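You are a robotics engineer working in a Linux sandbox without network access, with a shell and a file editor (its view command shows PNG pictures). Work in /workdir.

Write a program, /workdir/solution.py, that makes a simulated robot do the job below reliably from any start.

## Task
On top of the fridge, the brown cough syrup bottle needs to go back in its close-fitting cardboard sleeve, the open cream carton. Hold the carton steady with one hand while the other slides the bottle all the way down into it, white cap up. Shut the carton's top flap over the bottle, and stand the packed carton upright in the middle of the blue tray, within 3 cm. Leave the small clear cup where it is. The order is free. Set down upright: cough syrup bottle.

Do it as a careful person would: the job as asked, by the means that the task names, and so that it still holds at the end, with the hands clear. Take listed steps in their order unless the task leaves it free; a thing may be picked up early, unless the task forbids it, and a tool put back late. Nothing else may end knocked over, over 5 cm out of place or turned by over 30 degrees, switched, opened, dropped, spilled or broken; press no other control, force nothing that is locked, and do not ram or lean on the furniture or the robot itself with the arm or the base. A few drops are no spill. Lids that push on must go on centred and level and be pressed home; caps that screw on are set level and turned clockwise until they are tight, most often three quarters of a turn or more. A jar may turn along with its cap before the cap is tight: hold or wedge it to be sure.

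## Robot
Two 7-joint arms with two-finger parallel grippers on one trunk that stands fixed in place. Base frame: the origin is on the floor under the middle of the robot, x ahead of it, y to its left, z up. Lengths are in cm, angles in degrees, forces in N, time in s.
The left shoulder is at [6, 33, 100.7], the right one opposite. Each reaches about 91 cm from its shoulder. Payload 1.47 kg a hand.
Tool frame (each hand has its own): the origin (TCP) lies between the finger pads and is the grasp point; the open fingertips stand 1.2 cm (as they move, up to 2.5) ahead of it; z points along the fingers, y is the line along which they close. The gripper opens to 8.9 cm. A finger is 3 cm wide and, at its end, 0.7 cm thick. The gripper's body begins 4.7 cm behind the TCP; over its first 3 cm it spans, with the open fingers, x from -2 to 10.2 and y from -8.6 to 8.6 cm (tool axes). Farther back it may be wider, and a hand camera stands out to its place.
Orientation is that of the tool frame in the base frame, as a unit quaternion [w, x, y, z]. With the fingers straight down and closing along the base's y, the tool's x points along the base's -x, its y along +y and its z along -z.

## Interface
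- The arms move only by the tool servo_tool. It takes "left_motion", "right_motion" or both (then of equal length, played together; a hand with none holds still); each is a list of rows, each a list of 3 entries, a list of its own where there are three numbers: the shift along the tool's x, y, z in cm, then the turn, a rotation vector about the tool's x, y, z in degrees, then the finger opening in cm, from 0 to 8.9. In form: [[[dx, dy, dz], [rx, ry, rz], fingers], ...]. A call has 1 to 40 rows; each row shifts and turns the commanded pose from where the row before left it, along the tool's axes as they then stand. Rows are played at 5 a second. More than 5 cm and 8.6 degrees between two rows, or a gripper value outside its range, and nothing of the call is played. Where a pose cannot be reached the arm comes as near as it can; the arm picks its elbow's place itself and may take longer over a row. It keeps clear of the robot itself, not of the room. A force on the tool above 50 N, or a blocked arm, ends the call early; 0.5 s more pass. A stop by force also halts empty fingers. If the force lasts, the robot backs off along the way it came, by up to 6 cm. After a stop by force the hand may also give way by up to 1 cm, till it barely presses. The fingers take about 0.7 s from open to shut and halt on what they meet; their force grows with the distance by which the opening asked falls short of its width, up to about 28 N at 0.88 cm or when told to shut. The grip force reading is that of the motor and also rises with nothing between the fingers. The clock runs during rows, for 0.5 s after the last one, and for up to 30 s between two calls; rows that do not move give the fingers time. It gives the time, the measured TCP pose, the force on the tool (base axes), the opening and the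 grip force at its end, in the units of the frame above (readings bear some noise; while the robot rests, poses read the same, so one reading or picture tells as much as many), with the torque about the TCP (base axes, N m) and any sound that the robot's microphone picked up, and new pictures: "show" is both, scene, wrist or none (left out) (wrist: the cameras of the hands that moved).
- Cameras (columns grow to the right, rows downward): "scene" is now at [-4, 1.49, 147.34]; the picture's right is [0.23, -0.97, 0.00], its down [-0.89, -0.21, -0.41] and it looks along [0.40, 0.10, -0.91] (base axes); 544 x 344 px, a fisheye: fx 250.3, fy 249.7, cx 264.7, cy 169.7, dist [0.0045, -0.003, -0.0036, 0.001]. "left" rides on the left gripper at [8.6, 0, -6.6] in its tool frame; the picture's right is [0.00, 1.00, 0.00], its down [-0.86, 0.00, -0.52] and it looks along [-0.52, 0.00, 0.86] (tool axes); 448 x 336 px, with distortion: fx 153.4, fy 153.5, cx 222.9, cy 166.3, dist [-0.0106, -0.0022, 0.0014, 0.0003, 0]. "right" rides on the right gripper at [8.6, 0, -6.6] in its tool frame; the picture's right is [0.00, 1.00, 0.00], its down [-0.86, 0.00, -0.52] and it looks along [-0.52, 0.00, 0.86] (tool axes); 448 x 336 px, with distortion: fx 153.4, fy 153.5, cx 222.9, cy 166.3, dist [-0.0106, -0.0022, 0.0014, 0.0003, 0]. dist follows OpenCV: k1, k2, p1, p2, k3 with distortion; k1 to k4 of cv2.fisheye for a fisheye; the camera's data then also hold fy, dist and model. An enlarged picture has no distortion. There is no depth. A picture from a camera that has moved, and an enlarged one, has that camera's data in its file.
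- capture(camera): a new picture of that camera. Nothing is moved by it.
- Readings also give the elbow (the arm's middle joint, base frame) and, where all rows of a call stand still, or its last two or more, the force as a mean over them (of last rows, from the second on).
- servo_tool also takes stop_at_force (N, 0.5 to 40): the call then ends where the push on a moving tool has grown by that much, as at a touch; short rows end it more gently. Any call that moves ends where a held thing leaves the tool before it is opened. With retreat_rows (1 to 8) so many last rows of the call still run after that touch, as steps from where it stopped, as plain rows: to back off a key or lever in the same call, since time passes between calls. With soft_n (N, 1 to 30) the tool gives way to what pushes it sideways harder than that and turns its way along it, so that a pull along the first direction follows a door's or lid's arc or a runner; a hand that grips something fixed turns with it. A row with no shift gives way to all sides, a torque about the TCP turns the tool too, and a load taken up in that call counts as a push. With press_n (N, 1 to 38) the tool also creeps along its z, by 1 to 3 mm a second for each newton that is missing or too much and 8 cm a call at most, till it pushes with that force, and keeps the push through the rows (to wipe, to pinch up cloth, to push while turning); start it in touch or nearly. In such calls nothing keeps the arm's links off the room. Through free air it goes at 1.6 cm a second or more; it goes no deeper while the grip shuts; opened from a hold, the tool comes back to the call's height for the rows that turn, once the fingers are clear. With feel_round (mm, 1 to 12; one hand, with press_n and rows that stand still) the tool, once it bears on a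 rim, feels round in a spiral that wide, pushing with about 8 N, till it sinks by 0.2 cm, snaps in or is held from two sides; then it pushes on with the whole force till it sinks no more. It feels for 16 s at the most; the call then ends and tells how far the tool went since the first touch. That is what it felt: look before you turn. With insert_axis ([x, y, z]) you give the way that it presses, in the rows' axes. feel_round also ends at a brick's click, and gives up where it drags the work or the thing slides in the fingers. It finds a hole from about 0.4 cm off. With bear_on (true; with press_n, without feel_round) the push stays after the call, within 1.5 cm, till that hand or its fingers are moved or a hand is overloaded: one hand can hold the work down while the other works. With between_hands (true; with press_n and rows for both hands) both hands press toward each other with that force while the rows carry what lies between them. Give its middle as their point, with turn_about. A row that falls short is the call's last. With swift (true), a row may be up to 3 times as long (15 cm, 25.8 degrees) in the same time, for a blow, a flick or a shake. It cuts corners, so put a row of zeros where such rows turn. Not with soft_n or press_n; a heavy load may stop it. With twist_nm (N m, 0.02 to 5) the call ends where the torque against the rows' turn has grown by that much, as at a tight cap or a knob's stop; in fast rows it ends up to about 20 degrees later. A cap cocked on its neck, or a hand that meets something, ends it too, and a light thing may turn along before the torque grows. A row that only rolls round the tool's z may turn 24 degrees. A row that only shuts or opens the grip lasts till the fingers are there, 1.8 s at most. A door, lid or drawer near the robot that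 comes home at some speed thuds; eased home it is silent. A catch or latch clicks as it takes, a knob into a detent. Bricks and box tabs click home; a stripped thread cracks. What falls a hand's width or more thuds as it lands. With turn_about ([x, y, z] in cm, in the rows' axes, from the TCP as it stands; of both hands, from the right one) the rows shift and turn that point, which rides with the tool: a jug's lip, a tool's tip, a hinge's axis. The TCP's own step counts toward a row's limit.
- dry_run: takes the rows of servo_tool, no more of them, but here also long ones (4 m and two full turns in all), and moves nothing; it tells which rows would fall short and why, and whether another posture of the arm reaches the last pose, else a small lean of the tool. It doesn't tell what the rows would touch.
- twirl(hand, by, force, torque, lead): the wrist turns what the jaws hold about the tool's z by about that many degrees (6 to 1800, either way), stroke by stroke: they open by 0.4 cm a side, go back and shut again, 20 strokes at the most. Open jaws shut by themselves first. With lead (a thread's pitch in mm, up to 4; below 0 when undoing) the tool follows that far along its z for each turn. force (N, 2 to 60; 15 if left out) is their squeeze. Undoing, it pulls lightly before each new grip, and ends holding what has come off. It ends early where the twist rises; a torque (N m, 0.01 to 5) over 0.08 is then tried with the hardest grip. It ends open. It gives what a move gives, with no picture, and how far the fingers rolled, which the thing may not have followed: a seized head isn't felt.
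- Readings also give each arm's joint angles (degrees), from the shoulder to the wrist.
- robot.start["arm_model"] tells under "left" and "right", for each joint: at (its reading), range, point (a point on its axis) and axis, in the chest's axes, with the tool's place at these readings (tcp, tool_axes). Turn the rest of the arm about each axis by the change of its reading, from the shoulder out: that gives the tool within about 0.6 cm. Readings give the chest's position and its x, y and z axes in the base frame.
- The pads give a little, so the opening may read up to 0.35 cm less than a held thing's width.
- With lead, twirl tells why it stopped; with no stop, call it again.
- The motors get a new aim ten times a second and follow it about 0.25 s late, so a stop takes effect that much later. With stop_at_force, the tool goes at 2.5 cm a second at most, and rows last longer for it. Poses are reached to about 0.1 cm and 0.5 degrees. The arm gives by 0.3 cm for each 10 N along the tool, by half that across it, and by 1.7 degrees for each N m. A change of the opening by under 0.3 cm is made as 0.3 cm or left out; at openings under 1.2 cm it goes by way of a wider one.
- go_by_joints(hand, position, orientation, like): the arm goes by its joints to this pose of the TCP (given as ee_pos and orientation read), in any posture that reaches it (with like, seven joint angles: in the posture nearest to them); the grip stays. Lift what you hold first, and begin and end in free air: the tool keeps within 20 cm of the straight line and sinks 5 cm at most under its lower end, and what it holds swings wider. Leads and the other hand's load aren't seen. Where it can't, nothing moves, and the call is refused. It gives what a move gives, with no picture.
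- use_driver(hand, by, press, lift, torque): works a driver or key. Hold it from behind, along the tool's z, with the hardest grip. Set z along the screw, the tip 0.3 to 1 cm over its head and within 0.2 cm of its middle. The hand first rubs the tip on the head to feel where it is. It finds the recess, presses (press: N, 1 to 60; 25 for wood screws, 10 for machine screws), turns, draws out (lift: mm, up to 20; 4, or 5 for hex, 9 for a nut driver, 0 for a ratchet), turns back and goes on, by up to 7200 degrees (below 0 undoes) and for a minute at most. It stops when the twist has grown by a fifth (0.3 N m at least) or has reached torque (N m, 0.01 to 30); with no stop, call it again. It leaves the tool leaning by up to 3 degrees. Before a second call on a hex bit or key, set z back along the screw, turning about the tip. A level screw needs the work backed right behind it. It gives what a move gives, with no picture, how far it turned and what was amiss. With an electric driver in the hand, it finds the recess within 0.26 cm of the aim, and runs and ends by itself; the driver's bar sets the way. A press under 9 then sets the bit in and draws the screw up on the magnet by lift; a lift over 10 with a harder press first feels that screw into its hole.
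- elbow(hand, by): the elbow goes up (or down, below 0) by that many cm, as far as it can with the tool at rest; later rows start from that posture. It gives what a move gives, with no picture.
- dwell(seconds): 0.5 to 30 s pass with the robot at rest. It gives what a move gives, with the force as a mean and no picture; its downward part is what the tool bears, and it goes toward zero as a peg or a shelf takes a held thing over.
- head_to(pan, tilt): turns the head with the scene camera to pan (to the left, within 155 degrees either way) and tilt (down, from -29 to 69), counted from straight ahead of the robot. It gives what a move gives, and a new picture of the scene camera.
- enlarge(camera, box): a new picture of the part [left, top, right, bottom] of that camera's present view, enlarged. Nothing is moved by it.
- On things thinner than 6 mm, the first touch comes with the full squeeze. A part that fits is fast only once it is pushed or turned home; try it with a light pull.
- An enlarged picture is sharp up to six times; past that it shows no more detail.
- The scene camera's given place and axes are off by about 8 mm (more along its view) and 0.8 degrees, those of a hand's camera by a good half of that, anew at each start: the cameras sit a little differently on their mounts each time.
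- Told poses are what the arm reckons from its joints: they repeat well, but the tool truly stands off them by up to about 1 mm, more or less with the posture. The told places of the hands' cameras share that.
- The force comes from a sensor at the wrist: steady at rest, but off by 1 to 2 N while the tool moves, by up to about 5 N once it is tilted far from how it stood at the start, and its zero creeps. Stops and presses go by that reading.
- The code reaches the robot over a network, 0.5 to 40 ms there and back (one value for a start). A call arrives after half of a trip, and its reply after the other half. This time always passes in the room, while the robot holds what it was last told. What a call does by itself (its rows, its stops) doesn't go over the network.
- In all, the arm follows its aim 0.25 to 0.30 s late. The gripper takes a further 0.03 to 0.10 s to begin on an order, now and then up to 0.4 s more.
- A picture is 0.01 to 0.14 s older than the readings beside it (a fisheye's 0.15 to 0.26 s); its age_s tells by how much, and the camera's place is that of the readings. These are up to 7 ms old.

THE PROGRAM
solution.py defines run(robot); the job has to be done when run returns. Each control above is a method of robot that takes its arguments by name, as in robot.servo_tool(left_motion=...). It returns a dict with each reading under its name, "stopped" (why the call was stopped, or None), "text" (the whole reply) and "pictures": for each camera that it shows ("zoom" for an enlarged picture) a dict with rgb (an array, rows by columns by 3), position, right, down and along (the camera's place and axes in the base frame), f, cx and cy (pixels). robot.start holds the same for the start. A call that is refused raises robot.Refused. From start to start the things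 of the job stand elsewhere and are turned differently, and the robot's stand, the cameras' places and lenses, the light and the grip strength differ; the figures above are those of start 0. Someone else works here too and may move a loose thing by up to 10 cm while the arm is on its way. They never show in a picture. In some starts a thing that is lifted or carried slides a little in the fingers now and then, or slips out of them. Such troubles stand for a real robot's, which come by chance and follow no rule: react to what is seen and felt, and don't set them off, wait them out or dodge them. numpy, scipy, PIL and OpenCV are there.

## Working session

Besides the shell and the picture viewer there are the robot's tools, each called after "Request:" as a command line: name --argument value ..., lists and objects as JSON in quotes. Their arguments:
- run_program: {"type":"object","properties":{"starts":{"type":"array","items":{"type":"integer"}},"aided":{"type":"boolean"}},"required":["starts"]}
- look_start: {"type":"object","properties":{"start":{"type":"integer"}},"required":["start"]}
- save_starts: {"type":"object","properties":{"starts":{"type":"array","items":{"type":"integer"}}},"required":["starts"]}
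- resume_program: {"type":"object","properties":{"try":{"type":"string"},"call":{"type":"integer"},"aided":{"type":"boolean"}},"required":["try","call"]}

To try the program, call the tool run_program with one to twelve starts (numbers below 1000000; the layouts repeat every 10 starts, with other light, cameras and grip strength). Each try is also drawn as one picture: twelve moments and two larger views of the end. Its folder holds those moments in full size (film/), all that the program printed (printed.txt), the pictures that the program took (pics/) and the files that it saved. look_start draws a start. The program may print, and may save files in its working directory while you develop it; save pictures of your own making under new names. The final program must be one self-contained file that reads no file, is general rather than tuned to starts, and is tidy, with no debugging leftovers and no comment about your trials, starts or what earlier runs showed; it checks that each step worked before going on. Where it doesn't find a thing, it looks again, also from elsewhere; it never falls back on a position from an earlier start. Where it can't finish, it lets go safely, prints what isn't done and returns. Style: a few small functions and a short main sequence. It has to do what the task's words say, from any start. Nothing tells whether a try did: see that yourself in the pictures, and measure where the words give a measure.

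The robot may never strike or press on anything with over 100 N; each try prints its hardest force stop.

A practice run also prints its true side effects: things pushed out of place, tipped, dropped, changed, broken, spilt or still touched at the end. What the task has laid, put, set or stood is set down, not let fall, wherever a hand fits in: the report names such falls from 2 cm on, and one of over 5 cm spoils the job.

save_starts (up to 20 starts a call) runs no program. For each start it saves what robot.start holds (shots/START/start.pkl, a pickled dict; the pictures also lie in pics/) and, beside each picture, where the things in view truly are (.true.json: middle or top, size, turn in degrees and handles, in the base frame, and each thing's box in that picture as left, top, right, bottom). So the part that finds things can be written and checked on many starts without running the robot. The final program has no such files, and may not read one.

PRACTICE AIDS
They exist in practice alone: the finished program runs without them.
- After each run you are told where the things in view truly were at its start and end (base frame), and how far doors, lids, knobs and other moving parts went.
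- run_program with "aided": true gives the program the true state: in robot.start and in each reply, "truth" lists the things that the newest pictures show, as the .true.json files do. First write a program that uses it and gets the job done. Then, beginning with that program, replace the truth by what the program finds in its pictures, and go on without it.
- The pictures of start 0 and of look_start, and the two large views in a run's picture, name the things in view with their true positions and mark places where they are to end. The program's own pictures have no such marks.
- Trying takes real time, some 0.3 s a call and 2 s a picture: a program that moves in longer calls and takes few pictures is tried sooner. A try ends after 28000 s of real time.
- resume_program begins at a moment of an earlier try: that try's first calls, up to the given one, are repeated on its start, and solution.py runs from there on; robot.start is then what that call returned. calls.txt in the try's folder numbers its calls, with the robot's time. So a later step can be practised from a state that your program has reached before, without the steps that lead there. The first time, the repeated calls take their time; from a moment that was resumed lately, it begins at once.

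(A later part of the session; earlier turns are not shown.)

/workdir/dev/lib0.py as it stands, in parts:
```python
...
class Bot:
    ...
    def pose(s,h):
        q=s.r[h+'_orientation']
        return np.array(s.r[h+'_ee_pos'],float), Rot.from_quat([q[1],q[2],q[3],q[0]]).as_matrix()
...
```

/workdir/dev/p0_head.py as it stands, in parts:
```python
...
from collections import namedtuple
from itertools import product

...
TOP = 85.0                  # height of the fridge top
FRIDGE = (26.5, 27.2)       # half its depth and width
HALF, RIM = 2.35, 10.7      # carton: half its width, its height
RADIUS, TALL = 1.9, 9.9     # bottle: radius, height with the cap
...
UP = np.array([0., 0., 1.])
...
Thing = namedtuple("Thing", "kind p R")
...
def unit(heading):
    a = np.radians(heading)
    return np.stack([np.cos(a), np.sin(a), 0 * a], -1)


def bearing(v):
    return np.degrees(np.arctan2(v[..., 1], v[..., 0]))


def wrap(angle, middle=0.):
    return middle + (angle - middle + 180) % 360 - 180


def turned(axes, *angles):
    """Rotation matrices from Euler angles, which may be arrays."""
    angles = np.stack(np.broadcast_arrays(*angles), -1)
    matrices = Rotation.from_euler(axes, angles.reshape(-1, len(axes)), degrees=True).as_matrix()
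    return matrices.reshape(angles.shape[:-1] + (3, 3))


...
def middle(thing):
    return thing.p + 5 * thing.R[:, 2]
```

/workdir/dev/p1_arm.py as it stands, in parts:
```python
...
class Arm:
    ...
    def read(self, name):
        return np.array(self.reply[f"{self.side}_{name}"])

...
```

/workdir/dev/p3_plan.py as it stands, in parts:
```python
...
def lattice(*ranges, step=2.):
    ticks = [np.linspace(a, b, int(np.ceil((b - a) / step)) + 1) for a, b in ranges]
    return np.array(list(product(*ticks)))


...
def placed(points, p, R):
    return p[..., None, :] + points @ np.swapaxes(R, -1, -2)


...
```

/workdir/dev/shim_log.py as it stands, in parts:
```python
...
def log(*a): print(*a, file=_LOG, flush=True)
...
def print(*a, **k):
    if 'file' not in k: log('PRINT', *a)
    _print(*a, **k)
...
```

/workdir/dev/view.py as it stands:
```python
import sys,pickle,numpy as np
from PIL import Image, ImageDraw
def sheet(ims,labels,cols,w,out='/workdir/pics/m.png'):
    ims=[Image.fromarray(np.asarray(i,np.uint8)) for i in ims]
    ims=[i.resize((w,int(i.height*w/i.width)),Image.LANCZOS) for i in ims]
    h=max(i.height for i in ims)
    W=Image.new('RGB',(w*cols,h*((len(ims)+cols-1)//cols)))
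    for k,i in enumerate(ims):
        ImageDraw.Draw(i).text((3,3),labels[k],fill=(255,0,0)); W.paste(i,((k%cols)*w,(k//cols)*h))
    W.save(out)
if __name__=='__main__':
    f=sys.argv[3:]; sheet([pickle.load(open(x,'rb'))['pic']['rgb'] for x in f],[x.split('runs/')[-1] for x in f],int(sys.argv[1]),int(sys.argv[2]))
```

View /workdir/pics/m.png

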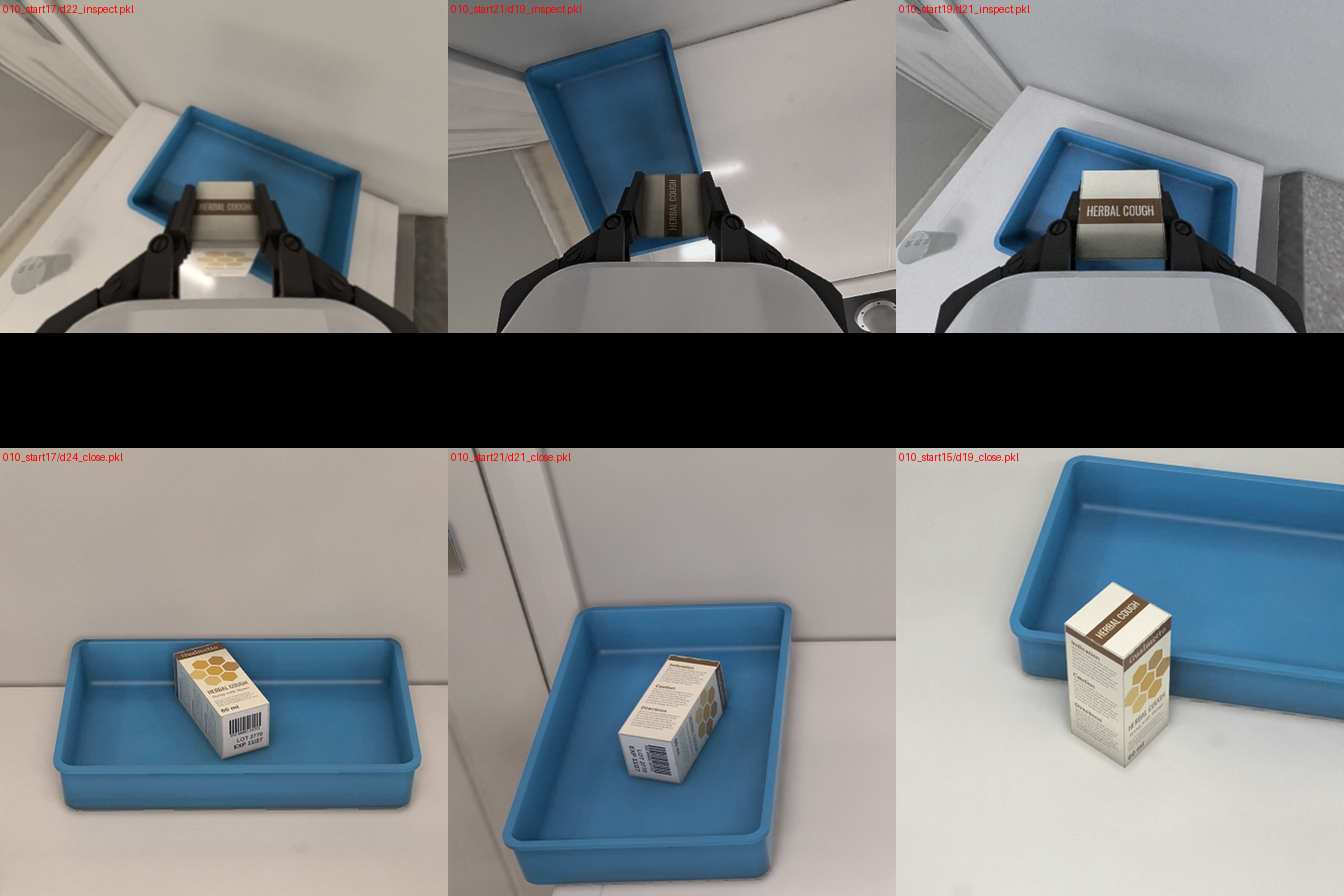

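```bash
cd /workdir; for d in runs/009_start* runs/010_start*; do echo -n "$d "; grep -B1 "   bottle" $d/log.txt | sed 's/ j\[[^]]*\]//' | head -2 | tr '\n' ' ' | sed 's/.*pack l//; s/F\[[^]]*\]//' | cut -c1-140; echo; done | grep -v '^$'
```

```text
runs/009_start0  [ 48.95  10.6  108.74] h31 l0.0  w2.81 g28.0      bottle [48.9, 10.6, 102.5] 1 lid [49.0, 10.6, 106.9] 
runs/009_start1  [ 53.01   3.07 108.83] h38 l0.1  w2.84 g28.0      bottle [53.0, 3.1, 102.6] 1 lid [53.0, 3.1, 107.0] 
runs/009_start2  [ 51.74  -4.19 108.83] h32 l0.1  w2.83 g27.9      bottle [51.7, -4.2, 102.6] 0 lid [51.7, -4.2, 107.0] 
runs/009_start3  [ 55.13  15.66 108.84] h30 l-0.0  w2.83 g28.1      bottle [55.1, 15.7, 102.5] 0 lid [55.1, 15.7, 106.9] 
runs/009_start4  [ 56.96   5.49 108.84] h53 l-0.1  w2.84 g27.6      bottle [57.0, 5.5, 102.5] 1 lid [57.0, 5.5, 106.9] 
runs/009_start5  [ 45.91   3.01 108.81] h42 l-0.3  w2.8 g28.2      bottle [45.9, 3.1, 102.6] 1 lid [45.9, 3.0, 107.0] 
runs/009_start7  [ 57.4    8.42 108.87] h54 l0.1  w2.83 g28.0      bottle [57.4, 8.4, 102.6] 0 lid [57.4, 8.4, 107.0] 
runs/009_start8  [ 51.82  -1.9  108.9 ] h50 l0.1  w2.84 g25.1      bottle [51.8, -2.0, 102.6] 1 lid [51.8, -2.0, 107.0] 
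runs/009_start9  [ 56.76   5.45 108.84] h37 l-0.0  w2.85 g28.2      bottle [56.7, 5.4, 102.5] 0 lid [56.7, 5.4, 106.9] 
runs/010_start10  [ 48.96  10.5  108.74] h30 l0.1  w2.81 g28.3      bottle [49.0, 10.6, 102.5] 0 lid [49.0, 10.5, 106.9] 
runs/010_start11  [ 52.76   2.88 108.75] h38 l0.1  w2.83 g27.7      bottle [52.8, 2.9, 102.5] 0 lid [52.8, 2.9, 106.9] 
runs/010_start12  [ 51.86  -4.47 108.77] h32 l-0.2  w2.84 g27.4      bottle [51.9, -4.4, 102.5] 0 lid [51.9, -4.4, 106.9] 
runs/010_start13  [ 54.96  15.62 108.99] h30 l0.0  w2.85 g24.2      bottle [54.9, 15.6, 102.5] 1 lid [54.9, 15.6, 106.9] 
runs/010_start14  [ 56.83   5.47 108.77] h53 l0.1  w2.84 g28.0      bottle [56.8, 5.5, 102.5] 1 lid [56.8, 5.5, 106.9] 
runs/010_start15  [ 45.94   3.22 108.83] h42 l0.1  w2.84 g27.8      bottle [46.0, 3.1, 102.4] 1 lid [45.9, 3.2, 106.8] 
runs/010_start16  [ 50.52   5.54 108.89] h41 l0.3  w2.83 g27.8      bottle [50.4, 5.4, 102.5] 0 lid [50.4, 5.4, 106.9] 
runs/010_start17  [ 50.34   8.01 108.74] h43 l-0.1  w2.79 g27.6      bottle [50.4, 8.1, 102.5] 0 lid [50.4, 8.1, 106.9] 
runs/010_start18  [ 51.78  -1.99 108.79] h49 l0.2  w2.81 g28.2      bottle [51.8, -2.0, 102.5] 0 lid [51.8, -2.0, 106.9] 
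runs/010_start19  [ 56.77   5.73 108.86] h37 l0.0  w2.83 g27.9      bottle [56.8, 5.7, 102.6] 0 lid [56.8, 5.7, 107.0] 
runs/010_start20  [ 48.89  10.48 108.77] h30 l0.1  w2.81 g27.6      bottle [48.9, 10.5, 102.5] 0 lid [48.9, 10.5, 106.9] 
runs/010_start21  [ 52.78   2.95 108.9 ] h38 l0.0  w2.83 g28.5      bottle [52.7, 2.9, 102.6] 0 lid [52.7, 2.9, 107.0] 
```

```bash
cd /workdir
cat > dev/rect2.py <<'E'
import pickle,sys,numpy as np,cv2
from scipy.spatial.transform import Rotation as Rot
from view import sheet
def rect(d,o,u,v,size,s=40):
    pic=d['pic']; t=d['truth']['carton']; R=Rot.from_euler('Z',t['yaw']+90,degrees=True).as_matrix(); p=np.array(t['centre'][:2]+[85.])
    a,b=np.meshgrid(np.arange(size[0]*s)/s,np.arange(size[1]*s)/s)
    P=p+(np.array(o)+a[...,None]*u+b[...,None]*np.array(v))@R.T-pic['position']
    z=P@pic['along']; x=(P@pic['right']/z*pic['f']+pic['cx']).astype('f4'); y=(P@pic['down']/z*pic['f']+pic['cy']).astype('f4')
    im=cv2.remap(pic['rgb'],x,y,cv2.INTER_CUBIC)
    for k in range(0,max(size)): 
        im[k*s:k*s+1,:12]=(255,0,0); im[:12,k*s:k*s+1]=(255,0,0)
    return im
L=lambda f: pickle.load(open('/workdir/runs/'+f,'rb'))
ims=[rect(L('009_start7/d11_inspect.pkl'),(-2.35,3.5,12),np.array([0,-1,0]),(0,0,-1),(7,13)),
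     rect(L('009_start7/d03_inspect.pkl'),(3.5,2.35,12),np.array([-1,0,0]),(0,0,-1),(7,13)),
     rect(L('009_start7/d19_inspect.pkl'),(6.5,3.5,10.8),np.array([0,-1,0]),(-1,0,0),(7,13))]
sheet(ims,['front','side','top'],3,280)
p=L('009_start7/d11_inspect.pkl')['pic']; print({k:(v if k!='rgb' else v.shape) for k,v in p.items()})
print(L('009_start7/d14_inspect.pkl')['truth'])
E
cd dev; python3 rect2.py
```

```text
{'position': array([ 50.01,  -2.  , 102.11]), 'right': array([ 0.8107, -0.5854, -0.0044]), 'down': array([-0.4577, -0.6292, -0.6283]), 'along': array([ 0.365 ,  0.5114, -0.7781]), 'f': 288.7, 'cx': 224.9, 'cy': 233.1, 'age_s': 0.033, 'rgb': (333, 448, 3)}
{'bottle': {'name': 'cough syrup bottle', 'centre': [50.3, 20.4, 89.8], 'size': [3.8, 3.8, 9.6], 'yaw': -20.0, 'tilt': 0, 'foot_top_z': [85.0, 94.6], 'n': 48}, 'carton': {'name': 'opened cough syrup carton', 'centre': [57.4, 8.4, 90.4], 'size': [4.7, 4.7, 10.7], 'yaw': -36.0, 'tilt': 0, 'foot_top_z': [85.0, 95.7], 'n': 48}, 'carton_top': {'name': 'opened cough syrup carton', 'top': [57.4, 8.3, 85.3], 'size': [4.2, 4.2], 'yaw': -36.0, 'n': 48}, 'flap': {'name': 'cough syrup carton flap', 'centre': [59.6, 11.4, 97.6], 'handles': [[60.3, 12.5, 99.6]], 'moves': 'turns', 'axis': [-0.81, 0.59, 0.0], 'pivot': [58.7, 10.3, 95.8], 'now': 125.1, 'shut_open': [0.0, 170.0], 'n': 48}, 'tray_top': {'name': 'blue stock tray', 'top': [80.4, 2.0, 85.3], 'size': [17.0, 28.0], 'yaw': -180.0, 'n': 48}, 'lid': {'name': 'lid', 'centre': [50.3, 20.4, 94.2], 'size': [2.9, 2.9, 1.5], 'yaw': -20.0, 'tilt': 0, 'foot_top_z': [93.4, 94.9], 'n': 48}, 'cup': {'name': 'dosing cup', 'centre': [63.4, 22.0, 87.1], 'size': [4.1, 4.0, 4.2], 'yaw': -180.0, 'tilt': 0, 'foot_top_z': [85.0, 89.2], 'n': 48}, 'tray': {'name': 'blue stock tray', 'centre':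 [80.4, 2.0, 87.5], 'size': [19.0, 30.0, 5.0], 'yaw': -180.0, 'tilt': 0, 'foot_top_z': [85.0, 90.0], 'n': 48}, 'top supply chest drawer': {'name': 'top supply chest drawer', 'centre': [59.2, -60.0, 74.4], 'handles': [[36.0, -60.0, 76.1]], 'moves': 'slides', 'axis': [-1.0, 0.0, 0.0], 'now': 0.0, 'shut_open': [0.0, 44.5], 'n': 12}}
```

View /workdir/pics/m.png

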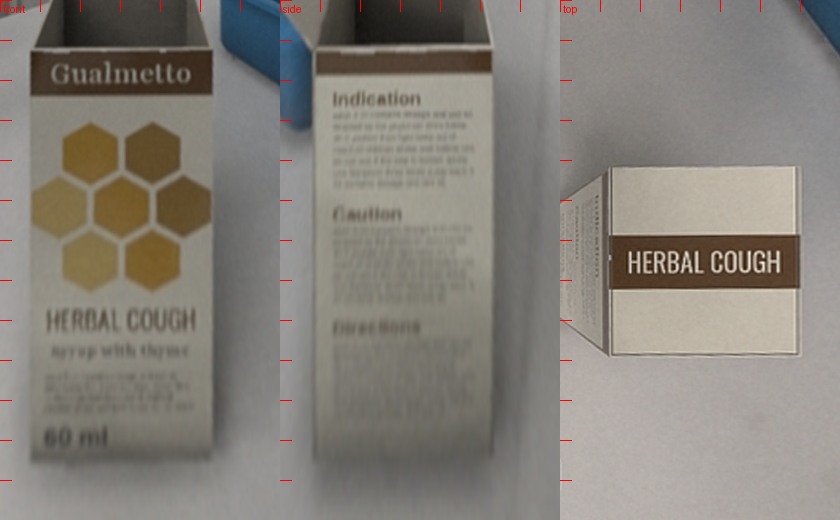

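```bash
cd /workdir/dev; cat > p2a_match.py <<'E'


# ---------------------------------------------------------------- seeing

# Colours as (lightness, yellowness): logarithms against the white of the fridge top.
WHITE, BLUE, BLACK, GREY = (0, 0), (-0.55, -0.8), (-1.5, 0), (-0.2, 0)
CREAM, HONEY, BROWN, SHADE = (-0.1, 0.1), (-0.45, 0.6), (-0.9, 0.35), (-0.8, 0.1)


def ring(count, radius, start=0.):
    return radius * unit(start + np.arange(count) * 360 / count)


def lathe(outline, profile):
    """Coloured quads that wrap an outline, given as rows of (scale, height, colour up to there)."""
    rings = [outline * scale + height * UP for scale, height, _ in profile]
    return [([a[i - 1], a[i], b[i], b[i - 1]], row[2])
            for a, b, row in zip(rings, rings[1:], profile[1:]) for i in range(len(outline))]


def panel(a, b, colour):
    """A quad across the carton's width between two points (x, z)."""
    return [([(x, s * HALF, z) for (x, z), s in ((a, -1), (a, 1), (b, 1), (b, -1))], colour)]


def carton_quads(opening):
    """The carton with its flap open by that angle."""
    front = -HALF - 0.01
    quads = lathe(ring(4, HALF * 2 ** 0.5, 45), [(0, 0, None), (1, 0, CREAM), (1, RIM - 0.62, CREAM), (1, RIM, BROWN),
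                                                 (0.98, RIM, SHADE), (0.98, 0.3, SHADE), (0, 0.3, SHADE)])
    quads += panel((front, RIM - 1.17), (front, RIM), BROWN)
    for cell in np.vstack([ring(6, 1.6), [0, 0, 0]]):
        corners = np.roll(cell + ring(6, 0.83, 30), 1, 1) + [front, 0, 6.62]
        quads += [(corners[:4], HONEY), (corners[[3, 4, 5, 0]], HONEY)]
    hinge, along = np.array([HALF, RIM + 0.05]), unit(180 - opening)[:2]
    outward, tip = np.array([along[1], -along[0]]), hinge + 2 * HALF * along
    quads += panel(hinge, tip, CREAM) + panel(tip - 0.1 * along, tip - 0.1 * along - 1.2 * outward, CREAM)
    return quads + panel(*[hinge + 0.01 * outward + (HALF + s) * along for s in (-0.67, 0.67)], BROWN)


def slab_outline(x, y, corner):
    return np.vstack([(x - corner, y - corner, 0) * np.sign(unit(a)) + corner * unit(a + np.array([-45, 0, 45]))
                      for a in (45, 135, 225, 315)])


MODELS = {
    "open": carton_quads(125),
    "shut": carton_quads(0),
    "bottle": lathe(ring(24, 1), [(0, 0, None), (1.6, 0, BROWN), (RADIUS, 0.35, BROWN), (RADIUS, 1.3, BROWN),
                                  (RADIUS, 4.7, WHITE), (RADIUS, 6.2, BROWN), (1.65, 7.0, BROWN), (1.15, 7.7, BROWN), (1.15, 8.4, BROWN),
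                                  (1.45, 8.4, WHITE), (1.45, TALL, WHITE), (0, TALL, WHITE)]),
    "cup": lathe(ring(16, 1), [(1.55, 0, None), (2.05, 4.2, GREY), (0, 4.2, GREY)]),
    "tray": lathe(slab_outline(9.5, 15, 1.2), [(0.94, 0, None), (1, 5, BLUE), (0, 5, BLUE)]),
    "fridge": lathe(slab_outline(*FRIDGE, 0.5), [(1, 0, None), (0, 0, WHITE)]),
}


def first_hit(quads, rays):
    """For rays from the origin: the nearest quad, or -1, and its depth in ray lengths."""
    sides = np.cross(quads, np.roll(quads, 1, 1)).swapaxes(0, 1) @ rays.T
    normals = np.cross(quads[:, 2] - quads[:, 0], quads[:, 3] - quads[:, 1])
    depth = np.sum(normals * quads[:, 0], 1)[:, None] / (normals @ rays.T + 1e-12)
    depth[((sides.min(0) < -1e-9) & (sides.max(0) > 1e-9)) | (depth <= 0)] = np.inf
    return np.where(np.isfinite(depth.min(0)), depth.argmin(0), -1), depth.min(0)


def contours(kind, eye, spacing):
    """The model's edges that show from the eye: points, sideways offsets and the colour steps across them."""
    quads, colours = (np.array(column, float) for column in zip(*MODELS[kind]))
    starts, runs = quads.reshape(-1, 3), (np.roll(quads, 1, 1) - quads).reshape(-1, 3)
    ends = np.cumsum(np.linalg.norm(runs, axis=1))
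    marks = np.arange(spacing / 2, ends[-1], spacing)
    side = np.searchsorted(ends, marks)
    runs, own = runs[side], side // 4
    points = starts[side] + runs * (1 - (ends[side] - marks) / np.linalg.norm(runs, axis=1))[:, None]
    inward = np.cross(points - eye, runs)
    inward *= (0.04 * np.sign(np.sum(inward * (quads[own].mean(1) - points), 1)) / np.linalg.norm(inward, axis=1))[:, None]
    inner, depth = first_hit(quads - eye, points + inward - eye)
    outer, beyond = first_hit(quads - eye, points - inward - eye)
    behind = np.where(outer[:, None, None] < 0, [WHITE, BLUE, BLACK], colours[outer][:, None])
    steps = colours[own][:, None] - behind
    shows = (np.abs(depth - 1) * np.linalg.norm(points - eye, axis=1) < 0.4) & (colours[inner] == colours[own]).all(1) & steps.any((1, 2))
    steps /= np.linalg.norm(steps, axis=-1, keepdims=True) + 1e-9
    return points[shows], inward[shows], steps[shows]


class View:
    """A picture without distortion, which rates how well a model's edges lie on its own."""

    def __init__(self, picture, bias=0.):
        self.eye, self.f = picture["position"] + bias, picture["f"]
        self.axes = np.array([picture["right"], picture["down"], picture["along"]])
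        self.centre = np.array([picture["cx"], picture["cy"]])
        red, green, blue = np.log(picture["rgb"] + 25.).transpose(2, 0, 1)
        self.colours = np.dstack([(red + green + blue) / 3, (red + green) / 2 - blue]).astype("f4")
        self.edges = lru_cache(None)(self.edges)

    def edges(self, sigma):
        """Colour gradients at a blur of sigma pixels, saturating with their strength."""
        smooth = cv2.GaussianBlur(self.colours, None, sigma)
        slope = np.dstack(np.gradient(smooth, axis=(1, 0))) * 2.5 * sigma
        size = np.linalg.norm(slope, axis=2, keepdims=True) + 1e-6
        return slope / size * np.cbrt(size / (size + 0.12))

    def project(self, points):
        local = (points - self.eye) @ self.axes.T
        return self.centre + self.f * local[..., :2] / np.maximum(local[..., 2:], 0.5)

    def rate(self, thing, p, R, blur):
        """Scores up to 1 for poses near the thing's, allowing for edges that are off by about blur."""
        points, inward, steps = contours(thing.kind, (self.eye - thing.p) @ thing.R, np.clip(1.5 * blur, 0.4, 9))
        here = self.project(placed(points, thing.p, thing.R))
        across = self.project(placed(points + inward, thing.p, thing.R)) - here
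        across /= np.linalg.norm(across, axis=1, keepdims=True) + 1e-9
        wanted = (across[:, None, :, None] * steps[:, :, None, :]).reshape(-1, 3, 4)
        sigma = max(1, round(blur * self.f / np.linalg.norm(middle(thing) - self.eye)))
        at = self.project(placed(points, p, R)).astype("f4")
        found = cv2.remap(self.edges(sigma), at, None, cv2.INTER_LINEAR)
        inside = ((here > 0) & (here < self.colours.shape[1::-1])).all(1)
        agree = (wanted.astype("f4") @ found.transpose(1, 2, 0)).max(1)
        return (agree * agree * agree)[inside].sum(0) / max(inside.sum(), 0.3 * len(points))

    def search(self, guesses, reach, blur, count=3):
        """The best few places within reach of the guesses."""
        shifts, best = lattice((-reach, reach), (-reach, reach), (0, 0), step=1.5 * blur), []
        for guess in guesses:
            scores = self.rate(guess, guess.p + shifts, guess.R, blur)
            best.append((scores.max(), guess._replace(p=guess.p + shifts[scores.argmax()])))
        return [thing for _, thing in sorted(best, key=lambda pair: -pair[0])[:count]]

    def refine(self, thing, spread, blurs, axes=np.eye(3)):
        """Climb to the best pose. spread holds the doubt in shift (cm) and turn (degrees) along the axes."""
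        rng, cover = np.random.default_rng(0), np.diag(np.square(spread))
        for blur in np.repeat(blurs, 3):
            tries = rng.multivariate_normal(np.zeros(6), cover, 300) * np.r_[0, np.ones(299)][:, None]
            R = Rotation.from_rotvec(tries[:, 3:] @ axes.T, degrees=True).as_matrix() @ thing.R
            p = middle(thing) + tries[:, :3] @ axes.T - 5 * R[:, :, 2]
            scores = self.rate(thing, p, R, blur)
            elite = np.argsort(-scores)[:25]
            cover = 0.85 * np.cov(tries[elite].T) * 1.5 + 0.15 * cover
            thing = Thing(thing.kind, p[elite].mean(0), Rotation.from_matrix(R[elite]).mean().as_matrix())
        return scores.max(), thing
E
sed -i 's/^from itertools import product/from functools import lru_cache\nfrom itertools import product/; /least_squares/d' p0_head.py
cat > vt.py <<'E'
# vision test helpers
import sys,pickle,glob,time,numpy as np,cv2
src=''.join(open('/workdir/dev/'+f).read() for f in ('p0_head.py','p2a_match.py','p3_plan.py'))
exec(compile(src,'sol','exec'))
from view import sheet
np.set_printoptions(precision=2,suppress=True,linewidth=170)
def load(f): return pickle.load(open(f if f[0]=='/' else '/workdir/runs/'+f,'rb'))
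def true(d,kind):
    T=d['truth']; t=T.get('carton' if kind in('open','shut') else 'tray_top' if kind=='tray' else kind)
    if t is None: return None
    if kind=='tray': return Thing(kind,np.r_[t['top'][:2],TOP],turned('Z',t['yaw']))
    return Thing(kind,np.r_[t['centre'][:2],t['foot_top_z'][0]],turned('Z',t['yaw']+90))
def draw(d,things,s=1,bias=0.):
    v=View(d['pic'],bias); im=cv2.resize(d['pic']['rgb'],None,fx=s,fy=s,interpolation=cv2.INTER_CUBIC)
    for t in things:
        pts,_,_=contours(t.kind,(v.eye-t.p)@t.R,0.25 if t.kind not in('tray','fridge') else 1)
        for u in (v.project(placed(pts,t.p,t.R))+.5)*s-.5: cv2.circle(im,tuple(np.round(u*8).astype(int).tolist()),6,(255,0,0),-1,cv2.LINE_AA,3)
    return im
def crop(im,d,t,half,s=1):
    v=View(d['pic']); c=v.project(middle(t))*s; r=int(half*v.f/np.linalg.norm(middle(t)-v.eye)*s)
    return cv2.getRectSubPix(im,(2*r,2*r),tuple(c.tolist()))
E
cat > t1.py <<'E'
from vt import *
ims=[];lab=[]
for f,k,h in (('009_start7/d06_close.pkl','bottle',7),('009_start7/d11_inspect.pkl','open',9),('009_start7/d07_inspect.pkl','bottle',6),('009_start7/d06_close.pkl','cup',6),('009_start7/d06_close.pkl','open',10),('009_start7/d23_close.pkl','tray',18)):
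    d=load(f); v=View(d['pic']); t=true(d,k); t0=time.time()
    g=v.search([t],3,0.4)[0]; sc,g=v.refine(g,[.4,.4,0,0,0,4],[.25,.12,.06])
    print(f,k,round(sc,2),g.p-t.p,round(wrap(bearing(g.R[:,0])-bearing(t.R[:,0])),1),round(time.time()-t0,2))
    ims.append(crop(draw(d,[g],3),d,g,h,3)); lab.append(k)
sheet(ims,lab,3,480)
E
python3 t1.py
```

```text
009_start7/d06_close.pkl bottle 0.28 [-1.86  0.33  0.  ] -1.0 0.22
009_start7/d11_inspect.pkl open 0.45 [-0.3   0.47  0.  ] 0.6 0.09
009_start7/d07_inspect.pkl bottle 0.29 [-0.    0.06  0.  ] 13.9 0.17
009_start7/d06_close.pkl cup 0.27 [-1.75  0.19  0.  ] -7.7 0.07
009_start7/d06_close.pkl open 0.44 [-1.8   0.16  0.  ] -0.9 0.12
009_start7/d23_close.pkl tray 0.52 [-2.23  0.46  0.  ] -0.9 0.13
```

View /workdir/pics/m.png

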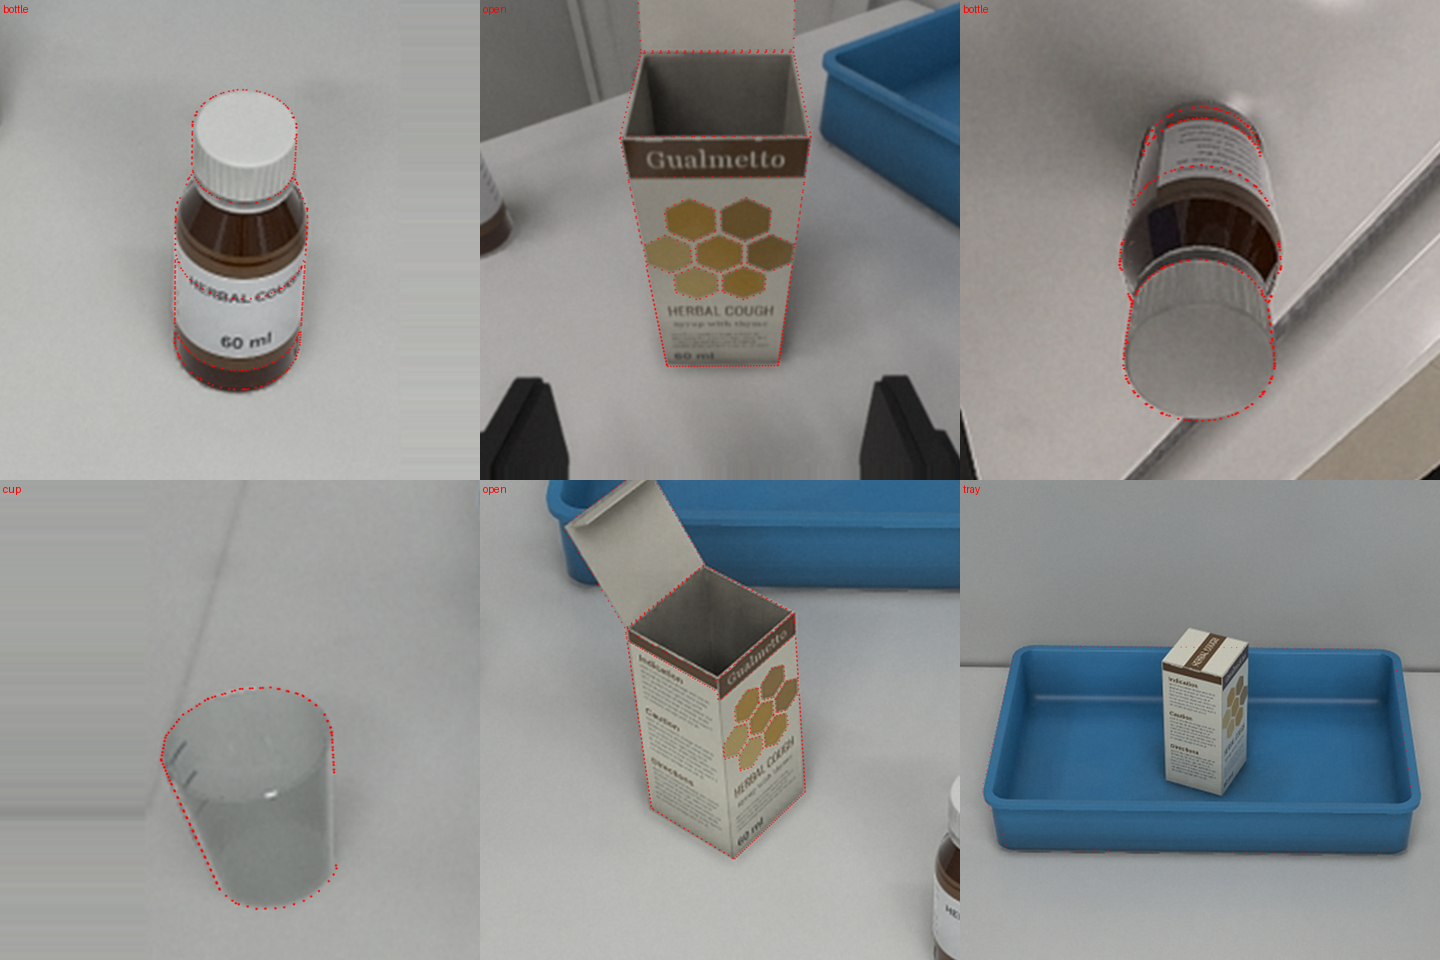

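```bash
cd /workdir/dev; python3 - <<'E'
s=open('p2a_match.py').read()
old=s[s.index('    inward *= (0.04'):s.index('    steps /= np.linalg')]
new='''    inward *= (0.02 * np.sign(np.sum(inward * (quads[own].mean(1) - points), 1)) / np.linalg.norm(inward, axis=1))[:, None]
    (inner, near), (outer, far) = (first_hit(quads - eye, points + s * inward - eye) for s in (1, -1))
    steps = colours[inner][:, None] - np.where(outer[:, None, None] < 0, [WHITE, BLUE, BLACK], colours[outer][:, None])
    shows = ((1 - np.maximum(near, far)) * np.linalg.norm(points - eye, axis=1) < 0.2) & (inner >= 0) & steps.any((1, 2))
'''
s=s.replace(old,new); open('p2a_match.py','w').write(s)
E
cat > t2.py <<'E'
from vt import *
import vt
def model(q):
    lb,lt,s0,s1,rn,rb,rr,cr,ch,R=q
    return lathe(ring(24,1),[(0,0,None),(R-cr,0,BROWN),(R,ch,BROWN),(R,lb,BROWN),(R,lt,WHITE),(R,s0,BROWN),(rn,s1,BROWN),(rn,max(rb,s1+.01),BROWN),(rr,max(rb,s1+.01),WHITE),(1.45,8.5,WHITE),(1.45,TALL,WHITE),(0,TALL,WHITE)])
q=np.array([1.7,5.3,6.4,7.8,1.15,8.0,1.35,.2,.3,1.9]); MODELS['bottle']=model(q)
S=[]
for f in sorted(glob.glob('/workdir/runs/009*/d*.pkl')):
    d=load(f)
    if (d['tag']=='inspect' and d['thing'][0]=='bottle' and (d['pose'][4]>20 or len(S)%3==0)) or (d['tag']=='close' and not d['packed']):
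        v=View(d['pic']); t=true(d,'bottle'); u=v.project(middle(t))
        if (u<70).any() or (u>np.array(v.colours.shape[1::-1])-70).any(): continue
        S.append([f,v,v.search([t],3,.4)[0]])
print(len(S))
for it in range(3):
    for s in S: s[2]=s[1].refine(s[2],[.3,.3,.3,0,0,0],[.2,.1,.05])[1]
    tot=lambda: np.mean([np.mean([v.rate(t._replace(R=turned('Z',a)),t.p[None],turned('Z',a),.06)[0] for a in (0,7)]) for _,v,t in S])
    for k in range(9):
        best=[]
        for dq in (-.2,-.1,-.04,0,.04,.1,.2):
            r=q.copy(); r[k]+=dq
            if r[k]<=0.01: continue
            MODELS['bottle']=model(r); best.append((tot(),r[k]))
        q[k]=max(best)[1]
    MODELS['bottle']=model(q); print(q,tot())
ims=[crop(draw(load(f),[t],3),load(f),t,6.5,3) for f,v,t in S[::max(1,len(S)//6)][:6]]
sheet(ims,['']*6,3,400)
E
time python3 t2.py
```

```text
8
[1.74 5.5  6.4  7.6  0.95 7.8  1.39 0.2  0.3  1.9 ] 0.4119309087460853
[1.78 5.5  6.4  7.4  0.99 7.8  1.39 0.2  0.3  1.9 ] 0.4286414367421457
[1.82 5.5  6.4  7.4  1.03 7.8  1.39 0.2  0.3  1.9 ] 0.4312798178572675
real	0m45.:00s
user	1m30.671s
sys	0m0.310s
```

View /workdir/pics/m.png

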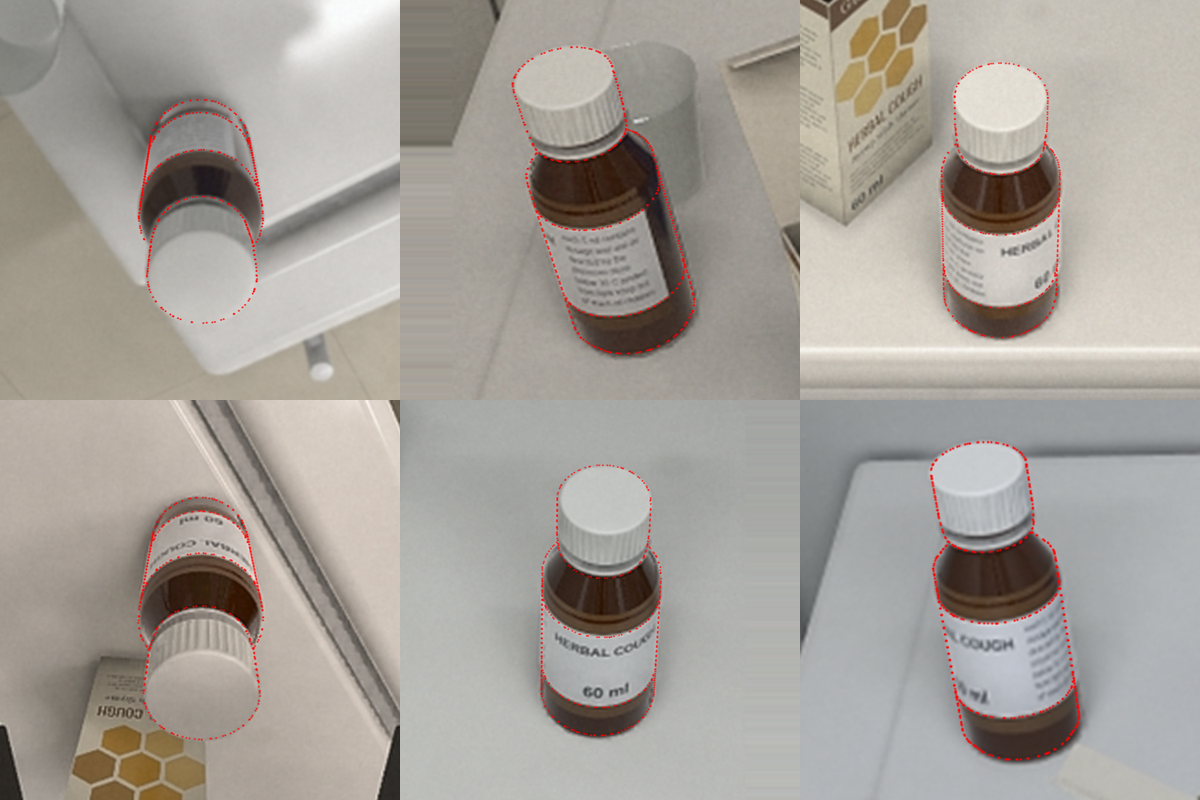

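```bash
cd /workdir/dev; python3 - <<'E'
s=open('p2a_match.py').read()
old=s[s.index('    "bottle": lathe'):s.index('    "cup": lathe')]
new='''    "bottle": lathe(ring(24, 1), [(0, 0, None), (1.7, 0, BROWN), (RADIUS, 0.3, BROWN), (RADIUS, 1.8, BROWN),
                                  (RADIUS, 5.5, GREY), (RADIUS, 6.4, BROWN), (0.9, 7.8, BROWN), (1.42, 7.8, GREY),
                                  (1.45, TALL, GREY), (0, TALL, GREY)]),
'''
s=s.replace(old,new); open('p2a_match.py','w').write(s)
E
sed -i '1a import os; os.environ["OMP_NUM_THREADS"]="1"; os.environ["OPENBLAS_NUM_THREADS"]="1"' vt.py; echo 'cv2.setNumThreads(1)
def pmap(f,xs):
    import multiprocessing as mp
    with mp.Pool(2) as p: return p.map(f,xs,1)
FRONT=[43,42,38.5,49,46,35,42,42,41,46]' >> vt.py
cat > t3.py <<'E'
from vt import *
def one(f):
    d=load(f); v=View(d['pic']); out=f.split('runs/')[1][4:-11]+' '; t0=time.time()
    c=[v.refine(g,[1,1,0,0,0,2],[.6,.3]) for g in v.search([Thing('fridge',np.array([x,0,TOP]),np.eye(3)) for x in (58,68,78)],7,0.6)]
    sc,fr=max(c,key=lambda a:a[0]); l=int(f.split('start')[1].split('/')[0])%10
    out+=f"fr {sc:.2f} {fr.p[0]-26.5-FRONT[l]:.1f} {fr.p[1]:.1f} {bearing(fr.R[:,0]):.0f}|"
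    cells=fr.p+lattice((-18,18),(-18,18),(0,0),step=18)
    for kind,step,blur,fine in (('tray',15,1.2,.25),('shut' if d['packed'] else 'open',15,.4,.14),('bottle',360,.35,.14),('cup',360,.35,.2)):
        t=true(d,kind)
        if t is None or (kind=='bottle' and d['packed']): continue
        G=[Thing(kind,p,turned('Z',a)) for p in cells for a in range(0,180 if kind=='tray' else 360,step)]
        c=[v.refine(g,[blur,blur,0,0,0,6*(step<99)],[blur*.7,fine]) for g in v.search(G,10,blur,6)]
        ok=lambda g: np.linalg.norm((g.p-t.p)[:2])<3.3 and (step>99 or abs(wrap(bearing(g.R[:,0])-bearing(t.R[:,0]))) % (180 if kind=='tray' else 360)<12 or (kind=='tray' and abs(wrap(bearing(g.R[:,0])-bearing(t.R[:,0])))>168))
        a=max([(s,g) for s,g in c if ok(g)],key=lambda a:a[0],default=(0,t)); b=max([s for s,g in c if not ok(g)],default=0)
        out+=f" {kind} {a[0]:.2f}/{b:.2f}{'!!' if b>a[0]-.04 else ''} {(a[1].p-t.p)[0]:.1f},{(a[1].p-t.p)[1]:.1f}"
    return out+f' {time.time()-t0:.1f}s'
F=sorted(glob.glob('/workdir/runs/0[01][09]*/d01_survey.pkl'))
print('\n'.join(pmap(one,F)))
E
time python3 t3.py
```

```text
start0/d01 fr 0.48 -0.1 2.0 -1| tray 0.62/0.00 0.9,-0.1 open 0.43/0.34 0.5,-1.0 bottle 0.57/0.25 0.7,0.2 cup 0.00/0.51!! 0.0,0.0 5.4s
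start1/d01 fr 0.48 -3.5 0.4 -0| tray 0.50/0.00 2.1,-0.8 open 0.44/0.35 0.9,-0.7 bottle 0.56/0.29 0.9,-0.5 cup 0.45/0.42!! 0.9,-0.5 5.5s
start2/d01 fr 0.45 0.0 1.4 -1| tray 0.65/0.00 0.9,-0.9 open 0.43/0.38 0.5,-0.2 bottle 0.50/0.24 1.2,-0.5 cup 0.54/0.53!! 1.1,-0.4 5.9s
start3/d01 fr 0.47 0.5 8.0 1| tray 0.00/0.60!! 0.0,0.0 open 0.38/0.33 2.0,1.0 bottle 0.55/0.15 2.1,2.5 6.1s
start4/d01 fr 0.48 3.0 1.6 0| tray 0.60/0.00 1.9,0.0 open 0.43/0.37 1.2,-0.4 bottle 0.49/0.21 1.1,-0.2 cup 0.39/0.45!! 1.3,-0.2 5.3s
start5/d01 fr 0.55 -1.7 2.6 -1| tray 0.57/0.00 1.0,0.4 open 0.47/0.37 0.5,0.7 bottle 0.52/0.21 1.5,0.7 cup 0.52/0.44 1.3,0.8 6.1s
start7/d01 fr 0.53 -7.0 2.3 -0| tray 0.71/0.31 -2.1,0.2 open 0.38/0.32 -2.5,0.4 bottle 0.51/0.23 -1.8,0.3 cup 0.49/0.45!! -1.7,0.2 5.8s
start8/d01 fr 0.50 0.5 -3.7 -1| tray 0.61/0.00 -0.7,-0.8 open 0.42/0.32 -0.8,-0.6 bottle 0.50/0.21 -0.5,-0.3 cup 0.00/0.46!! 0.0,0.0 6.4s
start9/d01 fr 0.47 1.4 0.4 0| tray 0.67/0.00 -0.5,-1.3 open 0.37/0.32 -1.0,-1.2 bottle 0.50/0.19 -1.3,-1.5 cup 0.43/0.42!! -1.0,-1.6 5.4s
start10/d01 fr 0.54 0.5 2.5 -0| tray 0.68/0.36 1.6,0.8 open 0.43/0.34 1.1,0.3 bottle 0.57/0.25 1.3,0.6 cup 0.00/0.50!! 0.0,0.0 5.7s
start11/d01 fr 0.57 -3.7 2.0 -0| tray 0.53/0.00 1.8,0.6 open 0.44/0.32 0.5,0.1 bottle 0.55/0.29 0.7,0.2 cup 0.44/0.41!! 0.7,0.1 5.5s
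start12/d01 fr 0.44 -1.6 1.5 -0| tray 0.67/0.38 -0.7,-0.7 open 0.42/0.38 -0.7,-0.5 bottle 0.48/0.22 -0.6,-0.4 cup 0.56/0.52!! -0.7,-0.5 5.4s
start13/d01 fr 0.58 -1.6 6.7 0| tray 0.66/0.38 0.3,0.1 open 0.41/0.37!! 0.3,-0.4 bottle 0.53/0.21 0.5,0.0 5.3s
start14/d01 fr 0.40 2.7 2.8 1| tray 0.58/0.00 1.5,1.1 open 0.42/0.35 1.7,-0.3 bottle 0.50/0.21 1.1,0.1 cup 0.44/0.45!! 1.0,0.6 5.4s
start15/d01 fr 0.42 -2.4 2.1 0| tray 0.59/0.00 -0.0,0.3 open 0.49/0.43 -0.2,-0.2 bottle 0.50/0.16 -0.2,0.3 cup 0.53/0.40 -0.3,0.2 5.3s
start16/d01 fr 0.51 -4.4 3.2 1| tray 0.65/0.00 0.4,1.2 open 0.43/0.35 0.1,1.1 bottle 0.46/0.19 0.1,1.0 cup 0.55/0.36 0.1,1.0 5.6s
start17/d01 fr 0.44 -6.5 2.3 0| tray 0.74/0.30 -1.8,0.5 open 0.40/0.33 -1.7,0.7 bottle 0.51/0.24 -1.3,0.2 5.3s
start18/d01 fr 0.56 2.4 -2.5 -0| tray 0.60/0.00 1.1,0.2 open 0.41/0.18 0.9,0.2 bottle 0.51/0.23 1.1,0.3 cup 0.00/0.46!! 0.0,0.0 5.6s
start19/d01 fr 0.57 1.5 4.5 0| tray 0.61/0.00 0.6,2.2 open 0.41/0.34 0.2,2.3 bottle 0.55/0.19 0.8,2.7 cup 0.48/0.44 0.4,2.5 5.4s
start20/d01 fr 0.48 0.7 4.4 0| tray 0.68/0.37 2.0,2.5 open 0.39/0.33 1.6,1.9 bottle 0.54/0.16 1.6,2.2 cup 0.00/0.53!! 0.0,0.0 5.8s
start21/d01 fr 0.46 -12.6 1.4 0| tray 0.67/0.00 -2.8,-0.6 open 0.42/0.36 -2.0,-0.4 bottle 0.53/0.30 -2.2,-0.6 cup 0.42/0.42!! -2.3,-0.7 5.3s
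real	1m0.377s
user	1m50.501s
sys	0m6.934s
```

```bash
cd /workdir/dev; cat > t4.py <<'E'
from vt import *
def one(f):
    d=load(f); v=View(d['pic'])
    c=[v.refine(g,[1,1,0,0,0,2],[.6,.3]) for g in v.search([Thing('fridge',np.array([x,0,TOP]),np.eye(3)) for x in (58,68,78)],7,0.6)]
    sc,fr=max(c,key=lambda a:a[0]); return draw(d,[fr])
F=['010_start21','010_start11','009_start7','010_start16','009_start4','009_start3']
sheet(pmap(one,[f+'/d01_survey.pkl' for f in F]),F,3,500)
E
python3 t4.py
```

```text
(no output)
```

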